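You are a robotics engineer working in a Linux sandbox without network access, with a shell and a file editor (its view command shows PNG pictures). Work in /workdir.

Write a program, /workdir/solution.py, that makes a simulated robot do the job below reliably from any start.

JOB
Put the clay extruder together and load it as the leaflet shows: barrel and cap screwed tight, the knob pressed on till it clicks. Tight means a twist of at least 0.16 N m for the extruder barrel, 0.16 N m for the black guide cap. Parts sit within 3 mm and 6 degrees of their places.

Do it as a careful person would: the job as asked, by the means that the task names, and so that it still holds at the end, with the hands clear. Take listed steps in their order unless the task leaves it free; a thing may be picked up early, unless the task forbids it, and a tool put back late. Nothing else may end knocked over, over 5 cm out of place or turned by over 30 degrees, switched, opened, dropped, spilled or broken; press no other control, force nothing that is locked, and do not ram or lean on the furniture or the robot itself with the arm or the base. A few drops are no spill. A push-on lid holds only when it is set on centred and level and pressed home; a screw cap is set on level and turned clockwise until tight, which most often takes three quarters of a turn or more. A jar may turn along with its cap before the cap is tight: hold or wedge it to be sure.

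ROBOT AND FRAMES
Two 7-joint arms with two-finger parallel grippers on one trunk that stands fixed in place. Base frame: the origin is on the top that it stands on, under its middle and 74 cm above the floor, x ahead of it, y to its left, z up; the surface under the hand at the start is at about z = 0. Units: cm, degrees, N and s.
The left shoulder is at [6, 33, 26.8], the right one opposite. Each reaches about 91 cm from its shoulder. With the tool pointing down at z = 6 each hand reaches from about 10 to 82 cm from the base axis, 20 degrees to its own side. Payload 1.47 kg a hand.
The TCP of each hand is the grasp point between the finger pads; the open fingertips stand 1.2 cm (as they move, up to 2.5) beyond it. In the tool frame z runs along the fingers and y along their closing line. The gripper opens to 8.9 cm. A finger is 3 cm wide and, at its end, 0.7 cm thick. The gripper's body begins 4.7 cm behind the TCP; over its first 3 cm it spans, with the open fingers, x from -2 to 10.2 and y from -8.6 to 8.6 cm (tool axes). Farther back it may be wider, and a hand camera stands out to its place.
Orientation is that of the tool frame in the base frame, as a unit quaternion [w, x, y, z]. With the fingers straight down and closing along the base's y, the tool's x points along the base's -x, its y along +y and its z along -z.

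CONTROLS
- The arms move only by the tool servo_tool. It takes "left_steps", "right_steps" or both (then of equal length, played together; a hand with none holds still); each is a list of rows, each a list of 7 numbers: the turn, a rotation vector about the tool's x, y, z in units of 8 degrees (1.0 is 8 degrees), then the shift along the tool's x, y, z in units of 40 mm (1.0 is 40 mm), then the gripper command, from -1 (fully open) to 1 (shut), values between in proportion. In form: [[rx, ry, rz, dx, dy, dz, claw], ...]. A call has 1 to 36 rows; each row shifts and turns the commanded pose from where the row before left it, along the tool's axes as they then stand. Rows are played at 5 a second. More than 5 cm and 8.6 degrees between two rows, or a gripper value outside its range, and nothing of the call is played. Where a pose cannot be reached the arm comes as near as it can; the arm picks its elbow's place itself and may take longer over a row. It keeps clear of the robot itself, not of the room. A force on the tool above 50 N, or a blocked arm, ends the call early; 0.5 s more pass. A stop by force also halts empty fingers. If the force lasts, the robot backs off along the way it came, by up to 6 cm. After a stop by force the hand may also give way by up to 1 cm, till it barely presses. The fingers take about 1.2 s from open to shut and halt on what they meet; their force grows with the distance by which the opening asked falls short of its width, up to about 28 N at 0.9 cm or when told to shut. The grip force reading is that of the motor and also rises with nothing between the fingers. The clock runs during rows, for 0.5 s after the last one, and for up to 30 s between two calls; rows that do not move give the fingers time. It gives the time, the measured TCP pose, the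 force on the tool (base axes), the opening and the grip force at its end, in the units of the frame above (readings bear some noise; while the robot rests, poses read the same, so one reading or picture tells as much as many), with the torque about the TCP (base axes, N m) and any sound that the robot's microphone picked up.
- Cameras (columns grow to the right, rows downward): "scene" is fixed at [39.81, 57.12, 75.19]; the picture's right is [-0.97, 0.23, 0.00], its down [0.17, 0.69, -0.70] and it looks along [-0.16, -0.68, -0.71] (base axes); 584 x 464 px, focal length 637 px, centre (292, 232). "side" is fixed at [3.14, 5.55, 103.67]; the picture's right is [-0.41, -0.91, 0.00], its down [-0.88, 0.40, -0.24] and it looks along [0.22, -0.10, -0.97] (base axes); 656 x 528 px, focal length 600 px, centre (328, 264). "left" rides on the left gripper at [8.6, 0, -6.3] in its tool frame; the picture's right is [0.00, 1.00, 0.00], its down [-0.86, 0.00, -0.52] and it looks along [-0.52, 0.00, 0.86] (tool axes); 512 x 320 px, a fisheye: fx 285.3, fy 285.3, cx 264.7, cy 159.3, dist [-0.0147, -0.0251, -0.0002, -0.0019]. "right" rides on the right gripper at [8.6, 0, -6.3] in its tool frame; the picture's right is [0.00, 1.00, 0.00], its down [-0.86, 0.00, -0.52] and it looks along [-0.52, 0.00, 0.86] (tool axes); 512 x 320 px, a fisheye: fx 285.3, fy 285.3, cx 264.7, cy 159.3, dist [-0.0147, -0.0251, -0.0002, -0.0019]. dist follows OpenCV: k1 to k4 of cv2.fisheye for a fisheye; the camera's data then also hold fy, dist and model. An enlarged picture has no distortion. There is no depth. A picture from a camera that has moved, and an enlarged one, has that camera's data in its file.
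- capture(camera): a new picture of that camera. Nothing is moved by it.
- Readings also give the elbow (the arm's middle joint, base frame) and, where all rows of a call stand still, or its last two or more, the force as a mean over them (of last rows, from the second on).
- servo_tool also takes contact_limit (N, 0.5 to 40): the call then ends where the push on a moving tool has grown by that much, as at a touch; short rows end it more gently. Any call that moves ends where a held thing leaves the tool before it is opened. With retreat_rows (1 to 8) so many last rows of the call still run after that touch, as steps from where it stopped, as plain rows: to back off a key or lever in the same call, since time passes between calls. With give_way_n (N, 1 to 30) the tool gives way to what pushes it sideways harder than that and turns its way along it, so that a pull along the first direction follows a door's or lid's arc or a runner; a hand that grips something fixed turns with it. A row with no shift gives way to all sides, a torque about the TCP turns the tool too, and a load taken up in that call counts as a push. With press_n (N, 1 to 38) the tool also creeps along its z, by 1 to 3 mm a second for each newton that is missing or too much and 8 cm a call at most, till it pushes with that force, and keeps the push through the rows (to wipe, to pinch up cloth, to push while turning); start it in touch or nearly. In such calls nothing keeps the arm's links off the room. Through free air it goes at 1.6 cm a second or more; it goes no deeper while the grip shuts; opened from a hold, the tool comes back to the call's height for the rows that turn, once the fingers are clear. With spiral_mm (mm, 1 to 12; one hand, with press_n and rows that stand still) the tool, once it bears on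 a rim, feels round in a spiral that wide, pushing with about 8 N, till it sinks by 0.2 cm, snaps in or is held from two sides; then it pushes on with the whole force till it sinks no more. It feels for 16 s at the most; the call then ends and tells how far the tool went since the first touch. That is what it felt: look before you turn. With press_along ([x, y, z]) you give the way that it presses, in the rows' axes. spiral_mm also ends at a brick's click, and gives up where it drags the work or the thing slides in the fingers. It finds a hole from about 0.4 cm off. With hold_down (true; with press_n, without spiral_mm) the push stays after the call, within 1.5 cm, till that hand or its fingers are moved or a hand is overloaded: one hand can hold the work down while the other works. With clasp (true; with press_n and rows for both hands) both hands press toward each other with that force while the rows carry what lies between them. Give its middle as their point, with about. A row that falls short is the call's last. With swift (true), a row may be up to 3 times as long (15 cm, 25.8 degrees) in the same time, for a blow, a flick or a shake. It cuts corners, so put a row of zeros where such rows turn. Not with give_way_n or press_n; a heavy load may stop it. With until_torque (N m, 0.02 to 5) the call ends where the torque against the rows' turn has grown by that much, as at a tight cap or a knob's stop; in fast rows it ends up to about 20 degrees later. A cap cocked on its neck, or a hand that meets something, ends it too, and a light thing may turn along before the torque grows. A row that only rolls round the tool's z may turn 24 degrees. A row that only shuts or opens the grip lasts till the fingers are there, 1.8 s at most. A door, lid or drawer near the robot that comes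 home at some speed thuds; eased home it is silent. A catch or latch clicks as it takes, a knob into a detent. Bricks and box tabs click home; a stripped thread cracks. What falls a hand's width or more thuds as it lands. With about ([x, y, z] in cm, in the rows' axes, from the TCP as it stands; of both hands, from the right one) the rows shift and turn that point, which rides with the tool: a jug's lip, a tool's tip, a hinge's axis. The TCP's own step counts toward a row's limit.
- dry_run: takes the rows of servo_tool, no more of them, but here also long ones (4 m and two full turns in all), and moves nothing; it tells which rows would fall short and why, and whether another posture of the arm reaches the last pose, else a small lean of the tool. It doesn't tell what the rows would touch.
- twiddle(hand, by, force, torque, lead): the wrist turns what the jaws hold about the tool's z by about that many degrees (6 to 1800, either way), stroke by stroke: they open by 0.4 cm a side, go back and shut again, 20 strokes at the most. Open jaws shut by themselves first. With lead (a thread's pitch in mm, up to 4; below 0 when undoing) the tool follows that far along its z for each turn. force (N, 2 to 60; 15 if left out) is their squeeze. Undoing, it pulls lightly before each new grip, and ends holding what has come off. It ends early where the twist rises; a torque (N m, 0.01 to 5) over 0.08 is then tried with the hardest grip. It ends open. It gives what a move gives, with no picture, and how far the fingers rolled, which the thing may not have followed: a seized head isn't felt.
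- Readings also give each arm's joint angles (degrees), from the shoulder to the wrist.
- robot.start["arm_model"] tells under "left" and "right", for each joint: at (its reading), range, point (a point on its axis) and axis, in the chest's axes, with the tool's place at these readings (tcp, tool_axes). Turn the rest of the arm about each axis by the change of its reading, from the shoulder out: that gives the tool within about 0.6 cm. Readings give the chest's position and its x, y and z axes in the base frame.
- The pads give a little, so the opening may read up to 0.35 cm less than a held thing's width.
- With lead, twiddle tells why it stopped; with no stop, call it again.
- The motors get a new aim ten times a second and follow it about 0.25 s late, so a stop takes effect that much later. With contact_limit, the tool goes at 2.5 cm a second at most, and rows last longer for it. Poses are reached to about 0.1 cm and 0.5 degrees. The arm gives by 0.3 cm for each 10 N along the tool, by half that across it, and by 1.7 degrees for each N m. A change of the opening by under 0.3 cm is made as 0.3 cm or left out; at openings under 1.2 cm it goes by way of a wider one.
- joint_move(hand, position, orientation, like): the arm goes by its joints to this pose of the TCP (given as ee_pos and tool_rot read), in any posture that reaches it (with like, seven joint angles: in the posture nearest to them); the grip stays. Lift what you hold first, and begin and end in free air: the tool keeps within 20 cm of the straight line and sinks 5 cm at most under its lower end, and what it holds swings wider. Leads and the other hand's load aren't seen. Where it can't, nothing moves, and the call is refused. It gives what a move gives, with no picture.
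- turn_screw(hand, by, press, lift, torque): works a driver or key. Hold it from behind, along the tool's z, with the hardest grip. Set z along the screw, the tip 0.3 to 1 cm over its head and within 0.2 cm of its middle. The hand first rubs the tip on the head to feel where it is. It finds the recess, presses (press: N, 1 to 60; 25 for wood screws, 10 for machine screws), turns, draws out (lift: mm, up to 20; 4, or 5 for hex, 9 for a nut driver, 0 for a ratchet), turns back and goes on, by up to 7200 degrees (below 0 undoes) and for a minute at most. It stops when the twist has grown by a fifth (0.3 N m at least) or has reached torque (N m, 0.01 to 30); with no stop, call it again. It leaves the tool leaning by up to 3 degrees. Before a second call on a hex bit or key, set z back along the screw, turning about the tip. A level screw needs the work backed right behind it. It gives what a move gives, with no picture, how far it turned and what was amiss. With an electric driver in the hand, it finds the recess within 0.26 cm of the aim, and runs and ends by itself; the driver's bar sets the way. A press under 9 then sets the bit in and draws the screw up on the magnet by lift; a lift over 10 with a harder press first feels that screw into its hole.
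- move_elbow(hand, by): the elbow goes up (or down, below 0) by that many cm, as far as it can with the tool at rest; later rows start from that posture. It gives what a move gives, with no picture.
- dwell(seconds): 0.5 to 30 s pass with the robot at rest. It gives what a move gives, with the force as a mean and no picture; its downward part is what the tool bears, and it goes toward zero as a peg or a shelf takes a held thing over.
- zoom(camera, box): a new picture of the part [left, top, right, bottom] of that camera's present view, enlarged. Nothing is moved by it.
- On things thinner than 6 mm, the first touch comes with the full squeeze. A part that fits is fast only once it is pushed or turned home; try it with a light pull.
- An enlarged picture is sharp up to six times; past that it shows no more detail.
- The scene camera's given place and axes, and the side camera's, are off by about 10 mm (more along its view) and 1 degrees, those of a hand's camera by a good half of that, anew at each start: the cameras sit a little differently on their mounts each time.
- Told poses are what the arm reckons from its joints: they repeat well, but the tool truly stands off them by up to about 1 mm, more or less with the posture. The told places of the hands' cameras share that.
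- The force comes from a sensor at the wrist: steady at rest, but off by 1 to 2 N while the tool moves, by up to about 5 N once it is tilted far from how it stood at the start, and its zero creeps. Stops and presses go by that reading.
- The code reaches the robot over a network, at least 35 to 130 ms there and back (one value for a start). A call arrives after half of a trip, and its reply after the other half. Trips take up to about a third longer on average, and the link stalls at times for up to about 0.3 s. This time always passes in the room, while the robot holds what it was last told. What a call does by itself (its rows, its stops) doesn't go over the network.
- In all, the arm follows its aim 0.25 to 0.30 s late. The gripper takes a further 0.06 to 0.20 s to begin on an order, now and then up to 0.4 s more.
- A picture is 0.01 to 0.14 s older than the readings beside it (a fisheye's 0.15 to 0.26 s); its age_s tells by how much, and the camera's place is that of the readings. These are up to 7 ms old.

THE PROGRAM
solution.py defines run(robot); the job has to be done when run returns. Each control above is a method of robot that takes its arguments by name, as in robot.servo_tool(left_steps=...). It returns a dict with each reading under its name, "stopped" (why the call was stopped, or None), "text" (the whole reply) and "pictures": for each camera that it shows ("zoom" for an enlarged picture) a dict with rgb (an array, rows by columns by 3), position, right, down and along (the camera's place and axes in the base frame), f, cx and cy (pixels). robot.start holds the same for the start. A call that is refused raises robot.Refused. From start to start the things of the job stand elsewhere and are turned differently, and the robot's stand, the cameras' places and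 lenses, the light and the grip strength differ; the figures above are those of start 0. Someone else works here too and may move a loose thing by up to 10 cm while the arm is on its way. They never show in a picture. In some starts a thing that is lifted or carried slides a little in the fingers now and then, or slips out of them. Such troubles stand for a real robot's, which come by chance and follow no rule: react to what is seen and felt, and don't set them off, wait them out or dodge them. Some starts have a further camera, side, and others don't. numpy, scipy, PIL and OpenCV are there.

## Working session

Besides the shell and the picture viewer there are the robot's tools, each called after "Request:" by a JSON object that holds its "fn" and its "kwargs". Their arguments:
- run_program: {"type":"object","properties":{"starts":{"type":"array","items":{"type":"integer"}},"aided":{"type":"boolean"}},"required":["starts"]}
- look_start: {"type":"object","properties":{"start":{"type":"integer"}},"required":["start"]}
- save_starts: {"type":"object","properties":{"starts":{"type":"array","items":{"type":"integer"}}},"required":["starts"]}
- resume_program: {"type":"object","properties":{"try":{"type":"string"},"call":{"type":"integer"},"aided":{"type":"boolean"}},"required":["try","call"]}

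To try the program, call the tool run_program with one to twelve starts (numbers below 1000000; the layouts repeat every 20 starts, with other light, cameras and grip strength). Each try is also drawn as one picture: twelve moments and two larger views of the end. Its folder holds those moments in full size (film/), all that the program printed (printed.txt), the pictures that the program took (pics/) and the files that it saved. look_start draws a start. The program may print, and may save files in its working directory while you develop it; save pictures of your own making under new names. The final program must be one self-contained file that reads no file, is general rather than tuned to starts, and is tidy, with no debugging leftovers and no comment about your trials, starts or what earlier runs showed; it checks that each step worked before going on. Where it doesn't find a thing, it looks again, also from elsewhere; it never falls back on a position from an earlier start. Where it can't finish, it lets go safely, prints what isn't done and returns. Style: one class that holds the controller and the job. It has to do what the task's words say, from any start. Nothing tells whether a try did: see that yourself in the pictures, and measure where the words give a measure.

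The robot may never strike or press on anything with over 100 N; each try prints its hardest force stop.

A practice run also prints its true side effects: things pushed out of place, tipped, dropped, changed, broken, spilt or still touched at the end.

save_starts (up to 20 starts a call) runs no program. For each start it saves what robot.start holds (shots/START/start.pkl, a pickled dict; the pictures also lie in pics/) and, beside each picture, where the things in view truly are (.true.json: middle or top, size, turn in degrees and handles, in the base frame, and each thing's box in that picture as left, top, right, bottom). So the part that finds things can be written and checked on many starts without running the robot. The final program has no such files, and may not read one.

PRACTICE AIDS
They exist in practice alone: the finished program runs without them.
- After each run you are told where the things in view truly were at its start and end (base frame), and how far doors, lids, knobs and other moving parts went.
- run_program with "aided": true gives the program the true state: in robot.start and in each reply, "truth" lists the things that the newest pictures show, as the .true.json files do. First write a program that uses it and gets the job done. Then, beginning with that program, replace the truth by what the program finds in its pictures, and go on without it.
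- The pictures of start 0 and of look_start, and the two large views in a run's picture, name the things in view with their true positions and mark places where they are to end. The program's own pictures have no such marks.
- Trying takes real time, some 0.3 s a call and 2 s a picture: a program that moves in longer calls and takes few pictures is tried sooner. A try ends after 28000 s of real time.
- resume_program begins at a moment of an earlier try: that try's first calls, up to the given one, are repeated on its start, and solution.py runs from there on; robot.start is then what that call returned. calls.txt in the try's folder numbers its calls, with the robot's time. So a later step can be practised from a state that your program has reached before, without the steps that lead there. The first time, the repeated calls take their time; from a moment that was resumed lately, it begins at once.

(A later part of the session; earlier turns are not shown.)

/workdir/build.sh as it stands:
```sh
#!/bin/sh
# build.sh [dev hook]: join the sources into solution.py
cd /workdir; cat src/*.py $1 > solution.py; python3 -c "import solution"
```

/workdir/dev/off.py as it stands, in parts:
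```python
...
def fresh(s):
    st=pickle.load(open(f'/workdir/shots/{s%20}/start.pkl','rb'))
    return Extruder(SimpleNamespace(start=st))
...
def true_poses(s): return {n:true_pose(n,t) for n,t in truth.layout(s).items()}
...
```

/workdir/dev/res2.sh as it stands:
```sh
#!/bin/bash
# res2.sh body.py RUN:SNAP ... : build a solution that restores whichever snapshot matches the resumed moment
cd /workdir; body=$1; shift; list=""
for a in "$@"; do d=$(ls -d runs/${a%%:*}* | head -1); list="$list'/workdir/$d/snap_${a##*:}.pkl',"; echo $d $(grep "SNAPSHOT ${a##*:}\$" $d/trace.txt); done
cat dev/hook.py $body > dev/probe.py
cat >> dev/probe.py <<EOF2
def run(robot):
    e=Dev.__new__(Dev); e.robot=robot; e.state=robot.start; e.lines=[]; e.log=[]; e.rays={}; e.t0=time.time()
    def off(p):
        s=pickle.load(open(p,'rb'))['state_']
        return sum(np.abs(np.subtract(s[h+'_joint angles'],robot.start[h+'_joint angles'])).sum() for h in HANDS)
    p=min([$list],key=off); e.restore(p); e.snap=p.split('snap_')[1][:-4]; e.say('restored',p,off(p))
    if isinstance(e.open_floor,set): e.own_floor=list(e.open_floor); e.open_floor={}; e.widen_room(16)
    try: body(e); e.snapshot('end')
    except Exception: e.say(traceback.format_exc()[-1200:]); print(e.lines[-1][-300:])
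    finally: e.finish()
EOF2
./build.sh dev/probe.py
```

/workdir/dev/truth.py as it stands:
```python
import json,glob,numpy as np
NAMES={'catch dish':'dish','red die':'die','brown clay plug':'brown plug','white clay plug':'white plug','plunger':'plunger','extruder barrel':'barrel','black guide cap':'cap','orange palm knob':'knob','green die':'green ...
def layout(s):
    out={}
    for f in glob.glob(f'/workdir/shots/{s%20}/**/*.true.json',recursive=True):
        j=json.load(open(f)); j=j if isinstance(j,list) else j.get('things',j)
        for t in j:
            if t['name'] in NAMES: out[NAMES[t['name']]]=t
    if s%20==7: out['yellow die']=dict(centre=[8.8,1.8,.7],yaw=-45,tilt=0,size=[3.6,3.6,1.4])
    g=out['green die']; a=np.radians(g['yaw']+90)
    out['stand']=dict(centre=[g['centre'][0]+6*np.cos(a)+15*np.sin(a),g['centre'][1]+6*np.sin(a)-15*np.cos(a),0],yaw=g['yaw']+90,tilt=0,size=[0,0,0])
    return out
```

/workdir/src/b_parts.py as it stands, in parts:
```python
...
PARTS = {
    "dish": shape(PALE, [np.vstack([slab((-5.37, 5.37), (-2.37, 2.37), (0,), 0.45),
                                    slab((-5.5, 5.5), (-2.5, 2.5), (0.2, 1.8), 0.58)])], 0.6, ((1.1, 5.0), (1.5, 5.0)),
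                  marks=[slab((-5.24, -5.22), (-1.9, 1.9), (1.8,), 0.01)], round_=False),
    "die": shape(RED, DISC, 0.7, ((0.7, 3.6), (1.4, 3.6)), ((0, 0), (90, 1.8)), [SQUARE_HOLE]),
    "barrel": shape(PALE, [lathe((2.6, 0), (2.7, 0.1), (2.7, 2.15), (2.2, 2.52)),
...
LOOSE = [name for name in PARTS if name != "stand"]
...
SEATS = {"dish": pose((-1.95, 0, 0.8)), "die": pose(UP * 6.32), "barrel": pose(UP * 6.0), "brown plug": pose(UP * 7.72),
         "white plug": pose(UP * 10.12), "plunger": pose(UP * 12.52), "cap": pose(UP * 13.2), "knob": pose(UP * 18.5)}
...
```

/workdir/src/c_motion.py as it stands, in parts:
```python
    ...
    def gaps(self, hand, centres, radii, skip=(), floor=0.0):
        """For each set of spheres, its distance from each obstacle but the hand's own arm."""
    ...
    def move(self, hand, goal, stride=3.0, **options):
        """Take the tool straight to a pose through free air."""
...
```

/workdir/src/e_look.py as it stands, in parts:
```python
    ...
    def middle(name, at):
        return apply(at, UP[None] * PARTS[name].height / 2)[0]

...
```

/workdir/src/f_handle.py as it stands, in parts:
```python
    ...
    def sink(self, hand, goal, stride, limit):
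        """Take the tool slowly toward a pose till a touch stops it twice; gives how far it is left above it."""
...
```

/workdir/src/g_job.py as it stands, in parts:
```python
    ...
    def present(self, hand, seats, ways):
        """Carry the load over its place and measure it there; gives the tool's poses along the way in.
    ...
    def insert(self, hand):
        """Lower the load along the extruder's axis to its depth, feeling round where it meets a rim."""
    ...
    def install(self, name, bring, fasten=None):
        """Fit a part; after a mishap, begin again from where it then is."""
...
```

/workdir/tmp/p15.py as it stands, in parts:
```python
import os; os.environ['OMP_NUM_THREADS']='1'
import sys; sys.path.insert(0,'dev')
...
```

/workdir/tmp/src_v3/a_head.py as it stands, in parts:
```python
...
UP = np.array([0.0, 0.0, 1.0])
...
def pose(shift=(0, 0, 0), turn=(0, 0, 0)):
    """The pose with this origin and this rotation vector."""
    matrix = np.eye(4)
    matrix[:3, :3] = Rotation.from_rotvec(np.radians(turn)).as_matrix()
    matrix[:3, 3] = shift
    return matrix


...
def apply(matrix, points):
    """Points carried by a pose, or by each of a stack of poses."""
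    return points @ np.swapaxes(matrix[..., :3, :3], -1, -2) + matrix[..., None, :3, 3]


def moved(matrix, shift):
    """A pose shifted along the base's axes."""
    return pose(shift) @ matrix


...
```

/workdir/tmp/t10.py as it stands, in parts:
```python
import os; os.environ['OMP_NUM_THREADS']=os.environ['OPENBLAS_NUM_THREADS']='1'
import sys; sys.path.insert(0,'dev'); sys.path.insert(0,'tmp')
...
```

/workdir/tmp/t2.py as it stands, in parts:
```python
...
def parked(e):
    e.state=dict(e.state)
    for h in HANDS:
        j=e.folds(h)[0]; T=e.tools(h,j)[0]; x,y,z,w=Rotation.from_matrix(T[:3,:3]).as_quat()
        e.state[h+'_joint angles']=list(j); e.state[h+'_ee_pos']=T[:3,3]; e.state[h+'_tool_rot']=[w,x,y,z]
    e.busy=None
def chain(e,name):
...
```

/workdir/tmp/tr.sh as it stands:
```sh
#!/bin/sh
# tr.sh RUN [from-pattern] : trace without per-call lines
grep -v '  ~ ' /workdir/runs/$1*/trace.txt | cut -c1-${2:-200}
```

```bash
cd /workdir && cat tmp/t2.py | head -40; time python3 tmp/t10.py k $(python3 -c "print(*[18*i for i in range(100)])") | cut -c1-170 | grep -v "\['[lr] y[-0-9]* t(0, 0, 0) c[0-9.]*'\]"
```

```text
import sys; sys.path.insert(0,'dev')
from off import *
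def parked(e):
    e.state=dict(e.state)
    for h in HANDS:
        j=e.folds(h)[0]; T=e.tools(h,j)[0]; x,y,z,w=Rotation.from_matrix(T[:3,:3]).as_quat()
        e.state[h+'_joint angles']=list(j); e.state[h+'_ee_pos']=T[:3,3]; e.state[h+'_tool_rot']=[w,x,y,z]
    e.busy=None
def chain(e,name):
    out=[]
    for k in range(4):
        p=e.choose_grip(name)[0]; out.append(f"{p.hand[0]} y{heading(p.grip.tool[:,1])-90:.0f} t{p.grip.lean} c{p.cost:.1f}")
        p.load=p.grip.load
        if p.load.pose[2,2]<-.99: return out
        plans,rests=e.plan_rests(p.hand,p.load,True)
        if not plans: plans,rests=e.plan_rests(p.hand,p.load,False)
        e.things[name]=rests[plans[0][1]]
    return out+['FAIL']
if __name__=='__main__':
  for s in range(20):
    e=fresh(s); parked(e); T=true_poses(s); e.leaflet=T.pop('leaflet',None); e.stand=pose((32.5,T['green die'][1,3]-15,0)); T.pop('stand',None)
    e.things={n:T[n] for n in LOOSE if n in T and n not in('dish','die')}; e.fitted={n:e.stand@SEATS[n] for n in('dish','die')}
    t=time.time()
    try: print(s,chain(e,'barrel'),f'{time.time()-t:.1f}s')
    except Trouble as x: print(s,x)
54 s6 dish 0 [11.62 -3.13] gap 4.0(0) leaf 29.6 foot 30 ['r y-120 t(-25, 0, 0) c4.9', 'l y30 t(0, 0, 0) c2.2'] 3s
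72 s19 dish 0 [ 38.05 -13.27] gap 1.1(2) leaf 6.1 foot 38 ['r y-154 t(-15, 0, 0) c10.7', 'r y0 t(0, 0, 0) c2.2'] 5s
90 s13 dish 0 [ 37.25 -26.22] gap 9.2(14) leaf 2.5 foot 32 ['l y-108 t(-15, 0, 0.5) c15.2', 'l y-120 t(0, 0, 0) c3.2'] 3s
126 s6 dish 0 [ 47.55 -30.37] gap 8.2(10) leaf 3.0 foot 42 ['l y-8 t(-25, 0, 0) c4.4', 'r y-30 t(0, 0, 0) c2.3'] 3s
252 s16 dish 0 [47.14 16.58] gap 3.7(9) leaf 0.5 foot 44  0s
288 s4 dish 0 [ 15.67 -27.44] gap 2.5(14) leaf 24.5 foot 11 ['l y-224 t(-15, 0, 0.5) c10.2', 'l y-30 t(0, 0, 0) c2.5'] 3s
486 s7 dish 0 [39.46 33.78] gap 32.5(8) leaf 10.2 foot 33  0s
594 s11 dish 0 [  9.81 -24.1 ] gap 12.1(14) leaf 35.3 foot 10 ['l y-66 t(-35, 0, 0.5) c17.1', 'l y0 t(0, 0, 0) c2.3'] 2s
792 s16 dish 0 [17.52 26.83] gap 0.3(6) leaf 25.6 foot 13 ['r y-131 t(-15, 0, 0) c8.3', 'r y30 t(0, 0, 0) c2.5'] 4s
810 s2 dish 0 [ 11.05 -20.7 ] gap 4.2(15) leaf 29.5 foot 13 ['r y-42 t(-25, 0, 0) c10.9', 'r y-240 t(0, 0, 0) c3.2'] 3s
828 s3 dish 0 [ 15.69 -34.94] gap 18.0(11) leaf 29.8 foot 10  0s
882 s9 dish 0 [48.79 27.55] gap 15.2(8) leaf 11.6 foot 43  0s
900 s11 dish 0 [16.06  0.48] gap 0.7(11) leaf 29.4 foot 34 ['r y-59 t(25, 0, 0) c6.1', 'r y30 t(0, 0, 0) c2.6'] 3s
972 s3 dish 0 [24.71 28.95] gap 0.3(17) leaf 20.7 foot 19 ['r y22 t(25, 0, 0) c3.7', 'r y-150 t(0, 0, 0) c4.2'] 3s
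990 s18 dish 0 [ 28.1  -33.82] gap 9.6(11) leaf 10.1 foot 22 ['l y-183 t(15, 0, 0) c5.3', 'l y-30 t(0, 0, 0) c2.4'] 3s
1008 s7 dish 0 [  8.95 -16.14] gap 5.0(6) leaf 30.9 foot 17 ['r y-226 t(35, 0, 0) c11.0', 'r y-0 t(0, 0, 0) c3.2'] 5s
1026 s12 dish 0 [24.7  20.37] gap 0.8(17) leaf 19.4 foot 23 ['r y-161 t(25, 0, 0) c7.5', 'r y30 t(0, 0, 0) c2.4'] 5s
1044 s5 dish 0 [ 44.06 -32.76] gap 9.9(10) leaf 20.3 foot 38 ['l y-27 t(-15, 0, 0) c3.0', 'l y0 t(0, 0, 0) c2.1'] 3s
1098 s10 dish 0 [23.73 28.99] gap 0.2(7) leaf 16.4 foot 18 ['r y12 t(25, 0, 0) c6.0', 'r y-0 t(0, 0, 0) c2.2'] 3s
1188 s6 dish 0 [25.77 10.71] gap 0.6(2) leaf 14.4 foot 30 ['r y-22 t(-15, 0, 0) c9.2', 'r y0 t(0, 0, 0) c2.1'] 4s
1206 s4 dish 0 [ 9.38 19.21] gap 3.6(6) leaf 30.0 foot 14 ['r y-219 t(-25, 0, 0) c5.8', 'l y30 t(0, 0, 0) c3.6'] 3s
1242 s9 dish 0 [ 16.75 -27.66] gap 2.5(10) leaf 24.6 foot 12 ['r y-240 t(-35, 0, 0.5) c14.5', 'l y-150 t(0, 0, 0) c4.3'] 4s
1314 s0 dish 0 [43.54 25.15] gap 9.6(17) leaf 1.9 foot 38  0s
1476 s18 dish 0 [45.91 24.41] gap 9.5(2) leaf 0.1 foot 41  0s
1566 s9 dish 0 [ 9.13 20.74] gap 8.6(17) leaf 27.6 foot 13 ['r y70 t(-15, 0, 0.5) c13.7', 'r y0 t(0, 0, 0) c2.2'] 3s
1602 s8 dish 0 [14.03 21.68] gap 8.3(16) leaf 24.4 foot 14 ['r y42 t(-35, 0, 0) c9.7', 'r y0 t(0, 0, 0) c2.1'] 5s
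94 100 time [0.13 3.26 5.11]
real	0m46.245s
user	1m27.919s
sys	0m1.923s
```

```bash
cd /workdir && cat > tmp/t16.py <<'E'
import os; os.environ['OMP_NUM_THREADS']=os.environ['OPENBLAS_NUM_THREADS']='1'
import sys; sys.path.insert(0,'dev'); sys.path.insert(0,'tmp')
from off import *
from t2 import parked, chain
from multiprocessing import Pool
order=list(SEATS)
NAME=sys.argv[3]
def setup(k):
    rng=np.random.default_rng(k); n=NAME if NAME!='all' else order[(k//20)%8]
    s=k%20
    e=fresh(s); parked(e); T=true_poses(s); e.leaflet=T.pop('leaflet',None); e.stand=pose((32.5,T['green die'][1,3]-15,0)); T.pop('stand',None)
    done=order[:order.index(n)]
    e.things={m:T[m] for m in LOOSE if m in T and m not in done and m!=n}; e.fitted={m:e.stand@SEATS[m] for m in done}
    e.open_floor={(m,16):(*T[m][:2,3],16) for m in T}
    if n not in T: return None
    for _ in range(200):
        a=rng.uniform(0,6.283); d=rng.uniform(5,10); m=e.middle(n,T[n])*[1,1,0]
        at=pose(m+(d*np.cos(a),d*np.sin(a),0),(0,0,rng.uniform(-40,40)))@moved(T[n],-m)
        sp=PARTS[n].spheres
        g=e.gaps('left',apply(at,sp[:,:3])[None],sp[:,3],['feet'],floor=-50)[0]
        if g[:-3].min()>0.5 and g[-2]>0 and min(np.linalg.norm(at[:2,3]-a.foot[:2]) for a in e.arms.values())>9: break
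    e.things[n]=at
    return e,n,s,at,g
def one(k):
    cv2.setNumThreads(1)
    z=setup(k)
    if z is None: return True,'',0
    e,n,s,at,g=z; t=time.time()
    try: r=chain(e,n); ok=r[-1]!='FAIL'
    except Trouble as x: r=str(x); ok=False
    foot=min(np.linalg.norm(at[:2,3]-a.foot[:2]) for a in e.arms.values())
    return ok,f"{k} s{s} {n} {at[:2,3]} gap {g[1:-3].min():.1f}({g[1:-3].argmin()}) leaf {g[-2]+.7:.1f} foot {foot:.0f} {r} {time.time()-t:.0f}s",time.time()-t
if __name__=='__main__':
    with Pool(os.cpu_count()) as p: R=p.map(one,range(int(sys.argv[1]),int(sys.argv[2])),1)
    for ok,l,t in R:
        if not ok: print(l)
    print(sum(r[0] for r in R),len(R),'time',np.percentile([r[2] for r in R],[50,90,100]))
E
time python3 tmp/t16.py 0 200 dish; time python3 tmp/t16.py 200 520 all
```

```text
200 200 time [0.12 1.91 5.56]
320 320 time [ 0.35  6.92 16.49]
real	0m51.327s
user	1m38.348s
sys	0m1.840s

real	5m31.247s
user	10m19.468s
sys	0m24.667s
```

```bash
cd /workdir && cat > tmp/b.py <<'E'
def body(e):
    first=[1]
    def bring(hand):
        if first:
            first.pop()
            tool=e.present(hand,[pose(UP*6.9,(0,0,yaw+12)) for yaw in range(0,360,90)],[[UP*5,UP*2.5,UP*0]])[-1]
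            e.move(hand,moved(tool,UP*0.4),stride=1.0,contact_limit=10)
            e.sink(hand,moved(e.aims[hand],UP*(6.0-e.foot(hand)[2])),0.08,3)
        else: e.insert(hand)
    e.install('die',bring)
E
dev/res2.sh tmp/b.py 054_start80:die_held 054_start83:die_held
```

```text
runs/054_start80 [131 231s] SNAPSHOT die_held
runs/054_start83 [116 212s] SNAPSHOT die_held
```

Request:
{"fn": "resume_program", "kwargs": {"try": "054_start80", "call": 131, "aided": true}}

```text
start 80: the program ran to its end; ended at 335 s after 48 calls; force stops 0; side effects: none; picture: runs/056_start80/film.png
truly, at the start (base frame, cm): catch dish middle [37.3, 8.9, 0.9], turned -112.0 degrees; red die middle [13.4, -1.9, 0.7], turned 41.0 degrees; brown clay plug middle [44.9, -19.8, 1.2], turned -171.0 degrees; white clay plug middle [20.6, 2.8, 1.2], turned -40.0 degrees; plunger middle [38.3, -15.2, 3.4], turned 167.0 degrees; extruder barrel middle [6.5, 20.8, 2.5], turned -11.0 degrees; black guide cap middle [38.1, -28.6, 0.8], turned 108.0 degrees; orange palm knob middle [22.8, -42.7, 1.1], turned 57.0 degrees; green die middle [26.5, 11.0, 0.7], turned -90.0 degrees; clay extruder leaflet middle [61.1, -0.9, 13.3], turned -84.0 degrees; yellow die middle [27.5, 25.0, 0.7], turned -90.0 degrees
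truly, at the end (base frame, cm): catch dish middle [30.6, -3.8, 1.7], turned 90.0 degrees; red die middle [32.6, -4.0, 7.0], turned 90.0 degrees; brown clay plug middle [44.9, -19.8, 1.2], turned -171.0 degrees; white clay plug middle [20.6, 2.8, 1.2], turned -40.0 degrees; plunger middle [38.3, -15.2, 3.4], turned 167.0 degrees; extruder barrel middle [6.5, 20.8, 2.5], turned -11.0 degrees; black guide cap middle [38.1, -28.6, 0.8], turned 108.0 degrees; orange palm knob middle [22.8, -42.7, 1.1], turned 57.0 degrees; green die middle [26.5, 11.0, 0.7], turned -90.0 degrees; clay extruder leaflet middle [61.1, -0.9, 13.3], turned -84.0 degrees; yellow die middle [27.5, 25.0, 0.7], turned -90.0 degrees
Once more: the die is not seen at its place.
```

```bash
cd /workdir && sh tmp/tr.sh 056 200
```

```text
[131 231s] restored /workdir/runs/054_start80/snap_die_held.pkl 0.0
[131 231s] SNAPSHOT die2
[131 231s] SNAPSHOT die2_held
[134 235s] feel die q 0.68 0.68 open 3.52 d [-0.   -0.    0.01] [0. 0. 0.] mid [0.11 0.04 2.34] err [-0.1   0.05  0.09] true z 12.5 tilt 0 yaw 102.0 vs 102
[137 243s] sink left [-0.03 -0.01  0.43] foot [-0.03  0.    6.42] F [-0.1, 0.5, 0.6] [-0.13, 0.02, 0.02]
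[140 246s] inspect die q 0.69 err [-0.15  0.04  0.1 ] true z 7.0 tilt 0 yaw 102.0 vs 12
[140 246s] check die [-0.07 -0.02  6.41] [ 0.3  0.4 12. ]
[144 254s] inspect die q 0.70 err [-0.09  0.02  0.05] true z 7.0 tilt 0 yaw 102.0 vs 12
[144 254s] check die [-0.   -0.04  6.37] [ 0.  0. 12.]
[148 259s] inspect die q 0.69 err [-0.05  0.02  0.06] true z 7.0 tilt 0 yaw 102.0 vs 12
[148 259s] check die [ 0.04 -0.04  6.38] [ 0.1  0.2 11.8]
[148 259s] TROUBLE the die is not seen at its place
[161 283s] pinned die [32.48 -3.94  2.84] views 3 q 0.77 tilt 1 err [-0.06  0.04 -0.  ] true z 7.0 tilt 0 yaw 102.0 vs -83
[161 283s] SNAPSHOT die3
[165 312s] inspect die q 0.63 err [-0.11  0.04  0.09] true z 7.0 tilt 0 yaw 102.0 vs 12
[170 320s] feel die q 0.67 0.67 open 3.52 d [ 0.02  0.04 -0.  ] [ 0.  -0.  -0.1] mid [0.   0.04 2.61] err [-0.1   0.04  0.04] true z 18.1 tilt 0 yaw 102.0 vs 12
[170 320s] SNAPSHOT die3_held
[173 323s] feel die q 0.65 0.65 open 3.52 d [ 0.01  0.   -0.01] [ 0. -0. -0.] mid [0.01 0.04 2.6 ] err [-0.02  0.07  0.12] true z 12.5 tilt 0 yaw 90.0 vs 0
[176 332s] sink left [-0.    0.05  0.45] foot [-0.    0.07  6.41] F [-0.1, 0.3, 0.8] [-0.06, -0.03, 0.01]
[179 335s] inspect die q 0.64 err [-0.09  0.12  0.11] true z 7.0 tilt 0 yaw 90.0 vs -0
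[179 335s] check die [-0.01  0.06  6.42] [ 0.2  0.3 -0.1]
[179 335s] SNAPSHOT end
[179 335s] real 67s
```

```bash
cd /workdir && rm -rf tmp/src_v4 && cp -r src tmp/src_v4 && cat dev/hook.py dev/drop.py > tmp/hd.py; ./build.sh tmp/hd.py
```

```text
(no output)
```

Request:
{"fn": "run_program", "kwargs": {"starts": [100,101,102,103,104,105,106,107], "aided": true}}

```text
start 100: the program ran to its end; ended at 1051 s after 467 calls; force stops 0; side effects: none; picture: runs/057_start100/film.png
truly, at the start (base frame, cm): catch dish middle [37.3, 8.9, 0.9], turned -112.0 degrees; red die middle [13.4, -1.9, 0.7], turned 41.0 degrees; brown clay plug middle [44.9, -19.8, 1.2], turned -171.0 degrees; white clay plug middle [20.6, 2.8, 1.2], turned -40.0 degrees; plunger middle [38.3, -15.2, 3.4], turned 167.0 degrees; extruder barrel middle [6.5, 20.8, 2.5], turned -11.0 degrees; black guide cap middle [38.1, -28.6, 0.8], turned 108.0 degrees; orange palm knob middle [22.8, -42.7, 1.1], turned 57.0 degrees; clay extruder leaflet middle [61.1, -0.9, 13.3], turned -84.0 degrees; green die middle [26.5, 11.0, 0.7], turned -90.0 degrees; yellow die middle [27.5, 25.0, 0.7], turned -90.0 degrees
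truly, at the end (base frame, cm): catch dish middle [30.6, -4.0, 1.7], turned -90.0 degrees; red die middle [32.5, -4.0, 7.0], turned 0.0 degrees; brown clay plug middle [32.4, -4.1, 8.9], turned -150.0 degrees; white clay plug middle [32.5, -4.1, 11.3], turned -41.0 degrees; plunger middle [32.5, -4.0, 15.9], turned -178.0 degrees; extruder barrel middle [32.5, -4.0, 10.0], turned -94.0 degrees; black guide cap middle [32.5, -4.0, 14.0], turned 19.0 degrees; orange palm knob middle [32.5, -4.0, 19.6], turned 166.0 degrees
Once more: the dish is not seen at its place.
Once more: the right hand was stopped: test drop.
Once more: the right hand was stopped in row 6 (right hand): the held thing left the tool; the commanded pose is now the measured one.
Once more: the right arm was stopped: stopped: test drop.
The extruder is put together and loaded.

start 101: the program ran to its end; ended at 991 s after 426 calls; force stops 0; side effects: none; picture: runs/057_start101/film.png
truly, at the start (base frame, cm): catch dish middle [44.2, 23.3, 0.9], turned -174.0 degrees; red die middle [27.3, 0.2, 0.7], turned 161.0 degrees; brown clay plug middle [15.6, 4.2, 1.2], turned -47.0 degrees; white clay plug middle [23.2, -29.0, 1.2], turned -96.0 degrees; plunger middle [26.7, -19.3, 3.4], turned 105.0 degrees; extruder barrel middle [43.2, 2.9, 2.5], turned -91.0 degrees; black guide cap middle [41.3, -31.8, 0.8], turned 56.0 degrees; orange palm knob middle [42.0, -16.9, 1.1], turned -157.0 degrees; clay extruder leaflet middle [63.2, -13.5, 13.3], turned -94.0 degrees; green die middle [26.5, 6.0, 0.7], turned -90.0 degrees; yellow die middle [27.5, 20.0, 0.7], turned -90.0 degrees; stoneware crock middle [67.0, -58.0, 5.0], turned -90.0 degrees
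truly, at the end (base frame, cm): catch dish middle [30.6, -9.0, 1.7], turned 90.0 degrees; red die middle [32.5, -9.1, 7.0], turned 90.0 degrees; brown clay plug middle [32.4, -8.9, 8.9], turned -24.0 degrees; white clay plug middle [32.4, -9.0, 11.3], turned -146.0 degrees; plunger middle [32.4, -9.0, 15.9], turned 105.0 degrees; extruder barrel middle [32.5, -9.0, 10.0], turned -54.0 degrees; black guide cap middle [32.5, -9.0, 14.0], turned 95.0 degrees; orange palm knob middle [32.4, -9.0, 19.6], turned 86.0 degrees
Once more: the right arm was stopped: stopped: test drop.
Once more: the die is not under the hand.
Once more: the right hand was stopped in row 9 (right hand): the held thing left the tool; the commanded pose is now the measured one.
Once more: the left hand was stopped: test drop.
Once more: the right hand was stopped: test drop.
The extruder is put together and loaded.

start 102: the program ran to its end; ended at 1037 s after 435 calls; force stops 0; side effects: none; picture: runs/057_start102/film.png
truly, at the start (base frame, cm): catch dish middle [44.5, 31.7, 0.9], turned -19.0 degrees; red die middle [33.3, 5.3, 0.7], turned -33.0 degrees; brown clay plug middle [32.4, -38.6, 1.2], turned 87.0 degrees; white clay plug middle [43.1, -9.2, 1.2], turned -100.0 degrees; plunger middle [27.0, -41.7, 3.4], turned 102.0 degrees; extruder barrel middle [42.4, 16.8, 2.5], turned 5.0 degrees; black guide cap middle [34.8, -21.5, 0.8], turned -156.0 degrees; orange palm knob middle [17.0, -14.5, 1.1], turned 102.0 degrees; clay extruder leaflet middle [59.2, -1.1, 13.3], turned -90.0 degrees; green die middle [26.5, 6.0, 0.7], turned -90.0 degrees; yellow die middle [27.5, 20.0, 0.7], turned -90.0 degrees
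truly, at the end (base frame, cm): catch dish middle [30.6, -8.9, 1.7], turned -90.0 degrees; red die middle [32.5, -9.0, 7.0], turned 0.0 degrees; brown clay plug middle [32.6, -9.1, 8.9], turned 99.0 degrees; white clay plug middle [32.5, -9.0, 11.3], turned -55.0 degrees; plunger middle [32.5, -9.0, 15.9], turned 118.0 degrees; extruder barrel middle [32.5, -9.0, 10.0], turned -75.0 degrees; black guide cap middle [32.5, -9.0, 14.0], turned -127.0 degrees; orange palm knob middle [32.5, -9.0, 19.6], turned 102.0 degrees
Once more: the left hand was stopped: test drop.
Once more: the die stops 0.4 cm too high.
Once more: the left arm was stopped: stopped: test drop.
Once more: the right hand was stopped: test drop.
The extruder is put together and loaded.

start 103: the program ran to its end; ended at 1203 s after 493 calls; force stops 0; side effects: none; picture: runs/057_start103/film.png
truly, at the start (base frame, cm): catch dish middle [14.2, 20.1, 0.9], turned 22.0 degrees; red die middle [40.3, -4.5, 0.7], turned 89.0 degrees; brown clay plug middle [44.4, 12.9, 1.2], turned -22.0 degrees; white clay plug middle [21.6, -2.2, 1.2], turned 90.0 degrees; plunger middle [17.3, -10.9, 3.4], turned 125.0 degrees; extruder barrel middle [41.0, 31.2, 2.5], turned 0.0 degrees; black guide cap middle [12.6, 6.9, 0.8], turned -111.0 degrees; orange palm knob middle [42.1, -18.9, 1.1], turned -132.0 degrees; yellow die middle [27.5, 35.0, 0.7], turned -90.0 degrees; green die middle [26.5, 21.0, 0.7], turned -90.0 degrees; clay extruder leaflet middle [63.6, 7.0, 13.3], turned -89.0 degrees
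truly, at the end (base frame, cm): catch dish middle [30.6, 6.0, 1.7], turned -90.0 degrees; red die middle [32.5, 6.0, 7.0], turned 90.0 degrees; brown clay plug middle [32.4, 6.0, 8.9], turned -77.0 degrees; white clay plug middle [32.5, 6.0, 11.3], turned 87.0 degrees; plunger middle [32.5, 6.0, 15.9], turned 138.0 degrees; extruder barrel middle [32.5, 6.0, 10.0], turned 96.0 degrees; black guide cap middle [32.5, 6.0, 14.0], turned -92.0 degrees; orange palm knob middle [32.5, 6.0, 19.6], turned -114.0 degrees
Once more: the dish is not under the hand.
Once more: the right arm was stopped: stopped: test drop.
Once more: the left hand was stopped: test drop.
Once more: the left hand was stopped: test drop.
Once more: the brown plug has slipped out.
Once more: the right hand was stopped: test drop.
Once more: the knob stops 0.3 cm too high.
The extruder is put together and loaded.

start 104: the program ran to its end; ended at 1472 s after 634 calls; force stops 0; side effects: none; picture: runs/057_start104/film.png
truly, at the start (base frame, cm): catch dish middle [48.3, 29.0, 0.9], turned 101.0 degrees; red die middle [16.1, 10.4, 0.7], turned -37.0 degrees; brown clay plug middle [44.2, 2.0, 1.2], turned -145.0 degrees; white clay plug middle [43.4, -24.3, 1.2], turned -82.0 degrees; plunger middle [43.3, -5.4, 3.4], turned 16.0 degrees; extruder barrel middle [34.8, 16.4, 2.5], turned -118.0 degrees; black guide cap middle [22.9, -23.6, 0.8], turned 52.0 degrees; orange palm knob middle [44.4, -17.8, 1.1], turned 94.0 degrees; clay extruder leaflet middle [58.1, -6.7, 13.3], turned -90.0 degrees; green die middle [26.5, 16.0, 0.7], turned -90.0 degrees; yellow die middle [27.5, 30.0, 0.7], turned -90.0 degrees
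truly, at the end (base frame, cm): catch dish middle [30.6, 1.1, 1.7], turned 89.0 degrees; red die middle [32.5, 1.0, 7.0], turned -90.0 degrees; brown clay plug middle [32.4, 1.0, 8.9], turned -163.0 degrees; white clay plug middle [32.4, 1.1, 11.3], turned -24.0 degrees; plunger middle [32.5, 1.1, 15.9], turned 2.0 degrees; extruder barrel middle [32.5, 1.0, 10.0], turned -37.0 degrees; black guide cap middle [32.5, 1.0, 14.0], turned 73.0 degrees; orange palm knob middle [32.5, 1.1, 19.6], turned -161.0 degrees
Once more: the left arm was stopped: stopped: test drop.
Once more: the left hand was stopped in row 2 (left hand): the force on the tool changed by as much as was asked; the commanded pose now lies on the row's line, as far along as the tool got.
Once more: the left arm was stopped: stopped: test drop.
Once more: the left arm was stopped: stopped: test drop.
Once more: the left hand was stopped: test drop.
Once more: the left arm was stopped: stopped: test drop.
Once more: the knob stops 1.2 cm too high.
Once more: the knob stops 1.1 cm too high.
The extruder is put together and loaded.

start 105: the program ran to its end; ended at 1218 s after 535 calls; force stops 0; side effects: none; picture: runs/057_start105/film.png
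truly, at the start (base frame, cm): catch dish middle [36.2, 27.9, 0.9], turned 153.0 degrees; red die middle [21.0, 11.0, 0.7], turned 100.0 degrees; brown clay plug middle [15.6, -26.4, 1.2], turned -179.0 degrees; white clay plug middle [31.2, -21.3, 1.2], turned -171.0 degrees; plunger middle [33.3, 18.4, 3.4], turned 88.0 degrees; extruder barrel middle [36.1, 41.8, 2.5], turned 92.0 degrees; black guide cap middle [30.2, -5.9, 0.8], turned 67.0 degrees; orange palm knob middle [40.6, -2.8, 1.1], turned -44.0 degrees; clay extruder leaflet middle [57.6, 13.6, 13.3], turned -88.0 degrees; green die middle [26.5, 21.0, 0.7], turned -90.0 degrees; yellow die middle [27.5, 35.0, 0.7], turned -90.0 degrees
truly, at the end (base frame, cm): catch dish middle [30.5, 6.1, 1.7], turned 90.0 degrees; red die middle [32.5, 6.0, 7.0], turned 90.0 degrees; white clay plug middle [32.5, 6.0, 11.3], turned -172.0 degrees; plunger middle [32.5, 6.0, 15.9], turned 89.0 degrees; extruder barrel middle [32.5, 6.0, 10.0], turned 38.0 degrees; black guide cap middle [32.5, 6.0, 14.0], turned 41.0 degrees; orange palm knob middle [32.5, 6.0, 19.6], turned -134.0 degrees
Once more: the left arm was stopped: stopped: test drop.
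Once more: the left hand was stopped: test drop.
Once more: the left hand was stopped in row 6 (left hand): the held thing left the tool; the commanded pose is now the measured one.
Once more: the brown plug is not under the hand.
Once more: the brown plug has slipped out.
Once more: the left hand was stopped: test drop.
Once more: the left hand was stopped in row 5 (left hand): the held thing left the tool; the commanded pose is now the measured one.
The extruder is put together and loaded.

start 106: the program ran to its end; ended at 923 s after 387 calls; force stops 0; side effects: none; picture: runs/057_start106/film.png
truly, at the start (base frame, cm): catch dish middle [42.0, 32.0, 0.9], turned 39.0 degrees; red die middle [21.3, -7.8, 0.7], turned -44.0 degrees; brown clay plug middle [17.4, 9.1, 1.2], turned 79.0 degrees; white clay plug middle [39.8, -18.0, 1.2], turned 106.0 degrees; plunger middle [42.9, 5.3, 3.4], turned 100.0 degrees; extruder barrel middle [18.8, 22.0, 2.5], turned -7.0 degrees; black guide cap middle [31.4, -23.9, 0.8], turned -149.0 degrees; orange palm knob middle [17.7, -20.9, 1.1], turned -60.0 degrees; clay extruder leaflet middle [61.8, -8.5, 13.3], turned -78.0 degrees; yellow die middle [27.5, 30.0, 0.7], turned -90.0 degrees; green die middle [26.5, 16.0, 0.7], turned -90.0 degrees
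truly, at the end (base frame, cm): catch dish middle [30.6, 1.0, 1.7], turned -90.0 degrees; red die middle [32.6, 0.9, 7.0], turned 0.0 degrees; brown clay plug middle [32.4, 1.0, 8.9], turned 85.0 degrees; white clay plug middle [32.4, 1.1, 11.3], turned 119.0 degrees; plunger middle [32.5, 1.0, 15.9], turned 124.0 degrees; extruder barrel middle [32.5, 1.0, 10.0], turned -174.0 degrees; black guide cap middle [32.5, 1.0, 14.0], turned -29.0 degrees; orange palm knob middle [32.5, 1.0, 19.6], turned -29.0 degrees
Once more: the left hand was stopped: test drop.
Once more: the plunger stops 1.0 cm too high.
Once more: the left arm was stopped: stopped: test drop.
Once more: the left hand was stopped: test drop.
The extruder is put together and loaded.

start 107: the program ran to its end; ended at 1137 s after 477 calls; force stops 1, the hardest at 50 N; side effects: none; picture: runs/057_start107/film.png
truly, at the start (base frame, cm): catch dish middle [26.4, 17.7, 0.9], turned 144.0 degrees; red die middle [11.2, -5.3, 0.7], turned 12.0 degrees; brown clay plug middle [42.5, -28.1, 1.2], turned -96.0 degrees; white clay plug middle [46.9, -42.7, 1.2], turned -115.0 degrees; plunger middle [47.7, -32.7, 3.4], turned -169.0 degrees; extruder barrel middle [24.6, -2.8, 2.5], turned 2.0 degrees; black guide cap middle [34.4, -48.8, 0.8], turned -43.0 degrees; orange palm knob middle [22.2, -41.4, 1.1], turned 27.0 degrees; clay extruder leaflet middle [55.0, 0.0, 13.3], turned -59.0 degrees; green die middle [18.0, -8.8, 0.7], turned -45.0 degrees
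truly, at the end (base frame, cm): catch dish middle [31.5, -16.6, 1.7], turned 135.0 degrees; brown clay plug middle [33.0, -15.1, 8.9], turned 166.0 degrees; white clay plug middle [32.9, -15.2, 11.3], turned -52.0 degrees; plunger middle [32.9, -15.2, 15.9], turned -113.0 degrees; extruder barrel middle [32.9, -15.2, 10.0], turned 10.0 degrees; black guide cap middle [32.9, -15.2, 14.0], turned 28.0 degrees; orange palm knob middle [32.9, -15.2, 19.6], turned 147.0 degrees
Once more: the right arm was stopped: stopped: test drop.
Once more: the barrel has slipped out.
Once more: the left arm was stopped: stopped: test drop.
Once more: the right arm was stopped: stopped: test drop.
Once more: the plunger stops 1.1 cm too high.
Once more: the right arm was stopped: stopped: test drop.
The extruder is put together and loaded.
```

```bash
cd /workdir && grep -n -i "50 N\|above\|exceed" runs/057_start107/trace.txt | cut -c1-400 | head; echo; sh tmp/tr.sh 057_start107 170 | grep -v "^\[[0-9]* [0-9]*s\] \(SNAP\|check\|calib\)" | sed -n 1,200p | grep -n -A14 "DROP barrel" | head -60
```

```text
89:[178 329s]   ~ servo l 3 [ 8.32 18.22  7.61] yaw 14.9 [13.85  3.34] F [0.3, 1.2, 0.7] [-0.06, -0.01, -0.01] o 0.0 21.9 {'stopped': 'stopped in row 3 (left hand): the force on the tool passed its limit at 50 N (the readings are from after the stop); the commanded pose is now the measured one', 'stops so far': '1, the hardest at 50 N'}
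92:[179 332s]     dwell {'stops so far': '1, the hardest at 50 N'}
93:[180 334s]   ~ servo l 3 [ 8.29 18.23  7.62] yaw 14.9 [13.85  3.34] F [-0.2, 0.6, -0.1] [-0.1, -0.03, -0.01] o 6.2 0.0 {'stops so far': '1, the hardest at 50 N'}
94:[181 335s]   ~ servo l 2 [ 8.29 18.23  7.62] yaw 14.9 [13.85  3.34] F [-0.3, 0.6, -0.2] [-0.09, -0.04, 0.0] o 6.2 0.0 {'stops so far': '1, the hardest at 50 N'} miss [0.   0.   0.01]
95:[182 338s]   ~ servo l 5 [ 8.24 18.33 10.61] yaw 14.9 [13.93  3.21] F [-0.6, 0.1, -0.1] [-0.02, -0.08, -0.01] o 6.2 0.1 {'stops so far': '1, the hardest at 50 N'} miss [-0.09  0.02 -0.  ]
96:[183 340s]     joint_move {'stops so far': '1, the hardest at 50 N'}
97:[184 341s]     dwell {'stops so far': '1, the hardest at 50 N'}
99:[186 344s]     joint_move {'stops so far': '1, the hardest at 50 N'}
100:[187 345s]     dwell {'stops so far': '1, the hardest at 50 N'}
101:[189 348s]     joint_move {'stops so far': '1, the hardest at 50 N'}

30:[178 329s] DROP barrel from [ 3.58 17.45  5.92] up -0.09
31-[178 329s] TROUBLE the barrel has slipped out
32-[179 332s]     dwell {'stops so far': '1, the hardest at 50 N'}
33-[183 340s]     joint_move {'stops so far': '1, the hardest at 50 N'}
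34-[184 341s]     dwell {'stops so far': '1, the hardest at 50 N'}
35-[185 341s] LANDED barrel [ 8.71 19.1   2.5 ] base [25.5, 4.4, 2.5] tilt 95
36-[186 344s]     joint_move {'stops so far': '1, the hardest at 50 N'}
37-[187 345s]     dwell {'stops so far': '1, the hardest at 50 N'}
38-[189 348s]     joint_move {'stops so far': '1, the hardest at 50 N'}
39-[190 350s]     dwell {'stops so far': '1, the hardest at 50 N'}
40-[192 353s]     joint_move {'stops so far': '1, the hardest at 50 N'}
41-[193 354s]     joint_move {'stops so far': '1, the hardest at 50 N'}
42-[194 355s]     dwell {'stops so far': '1, the hardest at 50 N'}
43-[195 355s] pinned barrel [25.6   4.38  2.5 ] views 3 q 0.66 tilt 95 err [ 0.11  0.01 -0.  ] true z 2.5 tilt 95 yaw -25.0 vs -139
44-[196 390s]     joint_move {'stops so far': '1, the hardest at 50 N'}
--
58:[227 451s] DROP barrel from [ 4.71 12.11 12.58] up 1.0
59-[227 451s] TROUBLE the left arm was stopped: stopped: test drop
60-[228 454s]     dwell {'stops so far': '1, the hardest at 50 N'}
61-[231 459s]     joint_move {'stops so far': '1, the hardest at 50 N'}
62-[232 460s]     dwell {'stops so far': '1, the hardest at 50 N'}
63-[233 460s] LANDED barrel [ 4.76 12.16  4.  ] base [27.6, -3.3, 4.0] tilt 0
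64-[234 462s]     joint_move {'stops so far': '1, the hardest at 50 N'}
65-[235 464s]     dwell {'stops so far': '1, the hardest at 50 N'}
66-[237 467s]     joint_move {'stops so far': '1, the hardest at 50 N'}
67-[238 468s]     dwell {'stops so far': '1, the hardest at 50 N'}
68-[240 471s]     joint_move {'stops so far': '1, the hardest at 50 N'}
69-[241 472s]     dwell {'stops so far': '1, the hardest at 50 N'}
70-[242 472s] pinned barrel [27.69 -3.34  4.  ] views 3 q 0.65 tilt 0 err [ 0.09  0.02 -0.12] true z 4.0 tilt 0 yaw 6.0 vs -119
71-[243 508s]     joint_move {'stops so far': '1, the hardest at 50 N'}
72-[245 509s] hover barrel left cost 1.1 yaw 0 lean (0, 0, 0) hold 0 score 0.82 err [-0.05 -0.   -0.  ] true z 4.0 tilt 0 yaw 6.0 vs -119
```

```bash
cd /workdir && sh tmp/tr.sh 057_start100 200 | sed -n 1,40p; echo; sh tmp/tr.sh 057_start103 200 | sed -n 1,16p
```

```text
[40 50s] calibrated left q 0.46 mount [-0.36  0.45 -0.08 -0.3  -0.23 -0.26] stand [32.52 -3.99 -0.  ] [ 0.   0.  -0.2] lean [-0.06  0.05]
[79 100s] calibrated right q 0.46 mount [-0.48  0.1   0.36 -0.21  0.21  0.33] stand [32.49 -4.   -0.  ] [ 0.  0. -0.] lean [-0.04  0.02]
[79 100s] surveyed leaflet [51.5 -1.   0. ] [0. 0. 3.] dis 0.84/0.2 die 0.86/0.0 bar 0.76/0.2 bro 0.93/0.1 whi 0.73/0.1 plu 0.84/0.1 cap 0.89/0.1 kno 0.88/0.1 gre 0.90/0.1 yel 0.91/0.1
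[79 100s] SNAPSHOT dish
[82 133s] hover dish right cost 0.6 yaw -22 lean (0, 0, 0) hold 0 score 0.88 err [ 0.16 -0.15  0.  ] true z 0.9 tilt 0 yaw -112.0 vs 158
[84 138s] inspect dish q 0.63 err [ 0.   -0.08  0.05] true z 0.9 tilt 0 yaw -112.0 vs 158
[89 146s] feel dish q 0.71 0.71 open 4.99 d [-0.12 -0.01  0.06] [ 0.  -0.7 -0.1] mid [-3.73 -0.01  2.06] err [ 0.1  -0.05 -0.03] true z 11.9 tilt 0 yaw -112.0 vs -22
[89 146s] SNAPSHOT dish_held
[92 149s] feel dish q 0.65 0.65 open 4.99 d [ 0.01  0.   -0.01] [ 0. -0.  0.] mid [-3.72 -0.01  2.06] err [ 0.13 -0.    0.02] true z 10.2 tilt 1 yaw -90.0 vs -0
[95 154s] feel dish q 0.72 0.72 open 4.99 d [-0.01 -0.    0.01] [-0.  0. -0.] mid [-3.73 -0.01  2.07] err [ 0.18 -0.05 -0.01] true z 2.7 tilt 1 yaw -90.0 vs -0
[97 158s] feel dish q 0.74 0.74 open 4.99 d [ 0.   -0.   -0.01] [-0. -0.  0.] mid [-3.72 -0.01  2.06] err [ 0.1  -0.03 -0.02] true z 2.7 tilt 1 yaw -90.0 vs -0
[99 160s] feel dish q 0.80 0.80 open 4.99 d [ 0.   -0.   -0.01] [-0. -0.  0.] mid [-3.72 -0.01  2.05] err [ 0.11 -0.07 -0.01] true z 2.4 tilt 1 yaw -90.0 vs -0
[101 165s] sink left [ 0.08 -0.    0.65] foot [-2.65 -0.    0.87] F [0.0, 0.1, 0.7] [0.04, -0.1, 0.0]
[105 172s] DROP dish from [-2.15  0.    0.89] up 1.0
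[105 172s] sink left [-0.82  0.01 -0.01] foot [-2.16  0.03  0.94] F [-0.4, 0.1, -0.3] [-0.01, -0.03, -0.02]
[108 175s] LANDED dish [-2.29  0.    1.7 ] base [30.2, -4.0, 1.7] tilt 0
[108 175s] inspect dish q 0.80 err [-0.02  0.04  0.08] true z 1.7 tilt 0 yaw -90.0 vs -0
[108 175s] check dish [-2.3   0.04  0.88] [-0.  -0.6 -0.1]
[112 183s] inspect dish q 0.78 err [-0.07  0.07  0.01] true z 1.7 tilt 0 yaw -90.0 vs -0
[112 183s] check dish [-2.35  0.08  0.81] [ 0.1 -0.4 -0.2]
[116 188s] inspect dish q 0.66 err [-0.08  0.04  0.03] true z 1.7 tilt 0 yaw -90.0 vs -0
[116 188s] check dish [-2.37  0.04  0.83] [-0.2 -0.1 -0.2]
[116 188s] TROUBLE the dish is not seen at its place
[129 210s] pinned dish [30.33 -3.97  0.74] views 3 q 0.90 tilt 2 err [-0.04  0.02  0.06] true z 1.7 tilt 0 yaw -90.0 vs -0
[133 229s] inspect dish q 0.74 err [ 0.09 -0.02  0.07] true z 1.7 tilt 0 yaw -90.0 vs 0
[138 236s] feel dish q 0.74 0.74 open 4.99 d [-0.01 -0.01  0.  ] [ 0.   0.2 -0. ] mid [-3.58 -0.01  1.87] err [ 0.1  -0.01  0.08] true z 2.6 tilt 2 yaw -90.0 vs 0
[140 238s] feel dish q 0.72 0.72 open 4.99 d [-0.   -0.    0.01] [ 0.   0.1 -0. ] mid [-3.58 -0.01  1.88] err [ 0.11 -0.08  0.09] true z 2.6 tilt 2 yaw -90.0 vs 0
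[142 239s] feel dish q 0.72 0.72 open 4.99 d [-0.02 -0.01  0.04] [-0.   0.2 -0. ] mid [-3.6  -0.02  1.92] err [ 0.18 -0.06  0.02] true z 2.3 tilt 2 yaw -90.0 vs 0
[144 244s] sink left [0.04 0.01 0.7 ] foot [-2.71  0.03  0.9 ] F [-0.3, 0.1, 1.0] [0.07, -0.11, 0.05]
[147 250s] sink left [-0.42 -0.01 -0.09] foot [-1.76  0.    0.9 ] F [-0.8, -0.1, -0.4] [0.06, -0.02, 0.02]
[150 254s] inspect dish q 0.82 err [0.03 0.03 0.14] true z 1.7 tilt 0 yaw -90.0 vs -0
[150 254s] check dish [-1.86  0.03  0.94] [ 0.2 -0.7  0. ]
[150 254s] SNAPSHOT die
[153 258s] hover die right cost 3.0 yaw 30 lean (0, 0, 0) hold 0 score 0.80 err [0.06 0.01 0.  ] true z 0.7 tilt 0 yaw 41.0 vs 0
[155 263s] inspect die q 0.87 err [ 0.06 -0.    0.11] true z 0.7 tilt 0 yaw 41.0 vs 41
[160 270s] feel die q 0.86 0.86 open 3.52 d [-0.   -0.01 -0.01] [-0.   0.3  0.3] mid [-0.03 -0.01  2.44] err [0.02 0.   0.12] true z 11.7 tilt 0 yaw 41.0 vs 41
[160 270s] SNAPSHOT die_held
[163 274s] feel die q 0.85 0.85 open 3.52 d [ 0. -0. -0.] [-0.   0.1  0.1] mid [-0.02 -0.01  2.44] err [ 0.   -0.08  0.07] true z 12.5 tilt 0 yaw 0.0 vs -0
[166 283s] sink left [0.02 0.03 0.43] foot [0.02 0.03 6.41] F [0.1, 0.1, 0.2] [0.0, 0.02, -0.01]
[169 286s] inspect die q 0.79 err [-0.02  0.03  0.09] true z 7.0 tilt 0 yaw 0.0 vs -0

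[38 49s] calibrated left q 0.42 mount [0.91 0.37 0.3  0.35 0.46 0.31] stand [32.42  6.03  0.  ] [ 0.   0.  -0.1] lean [-0.07 -0.13]
[80 113s] calibrated right q 0.46 mount [-0.15  0.04  0.52  0.2   0.45 -0.25] stand [32.46  6.06  0.  ] [ 0.   0.  -0.1] lean [0.09 0.07]
[80 113s] surveyed leaflet [54.    7.33  0.  ] [0. 0. 0.] dis 0.84/0.4 die 0.90/0.1 bar 0.84/0.3 bro 0.92/0.1 whi 0.86/0.1 plu 0.82/0.1 cap 0.71/0.1 kno 0.88/0.1 gre 0.90/0.1 yel 0.90/0.1
[80 113s] SNAPSHOT dish
[83 151s] hover dish right cost 3.5 yaw -249 lean (0, 0, 0) hold 0 score 0.86 err [ 0.1  -0.19  0.  ] true z 0.9 tilt 0 yaw 22.0 vs 112
[85 156s] inspect dish q 0.03 err [6.14 3.42 0.01] true z 0.9 tilt 0 yaw 23.0 vs 112
[85 156s] TROUBLE the dish is not under the hand
[88 164s] SNAPSHOT dish2
[91 167s] MOVED dish 0.70 [14.04 20.42  0.01] -> [ 7.94 16.73  0.  ] err [ 0.04 -0.27  0.  ] true z 0.9 tilt 0 yaw 23.0 vs 113
[91 167s] hover dish right cost 4.3 yaw -248 lean (0, 0, 0) hold 0 score 0.78 err [-0.36 -0.43  0.  ] true z 0.9 tilt 0 yaw 23.0 vs 113
[95 172s] hover dish right cost 5.3 yaw -247 lean (0, 0, 0) hold 0 score 0.85 err [ 0.07 -0.26  0.  ] true z 0.9 tilt 0 yaw 23.0 vs 113
[97 177s] inspect dish q 0.77 err [-0.05 -0.06  0.03] true z 0.9 tilt 0 yaw 23.0 vs 113
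[102 184s] feel dish q 0.54 0.54 open 5.0 d [-0.2   0.04 -0.01] [-0.1 -1.9  0.1] mid [-3.78  0.04  1.98] err [-0.07  0.17  0.04] true z 11.9 tilt 0 yaw 23.0 vs 113
[102 184s] SNAPSHOT dish2_held
[105 191s] DROP dish from [-12.65  11.34  25.65] up 0.88
[105 191s] TROUBLE the right arm was stopped: stopped: test drop
```

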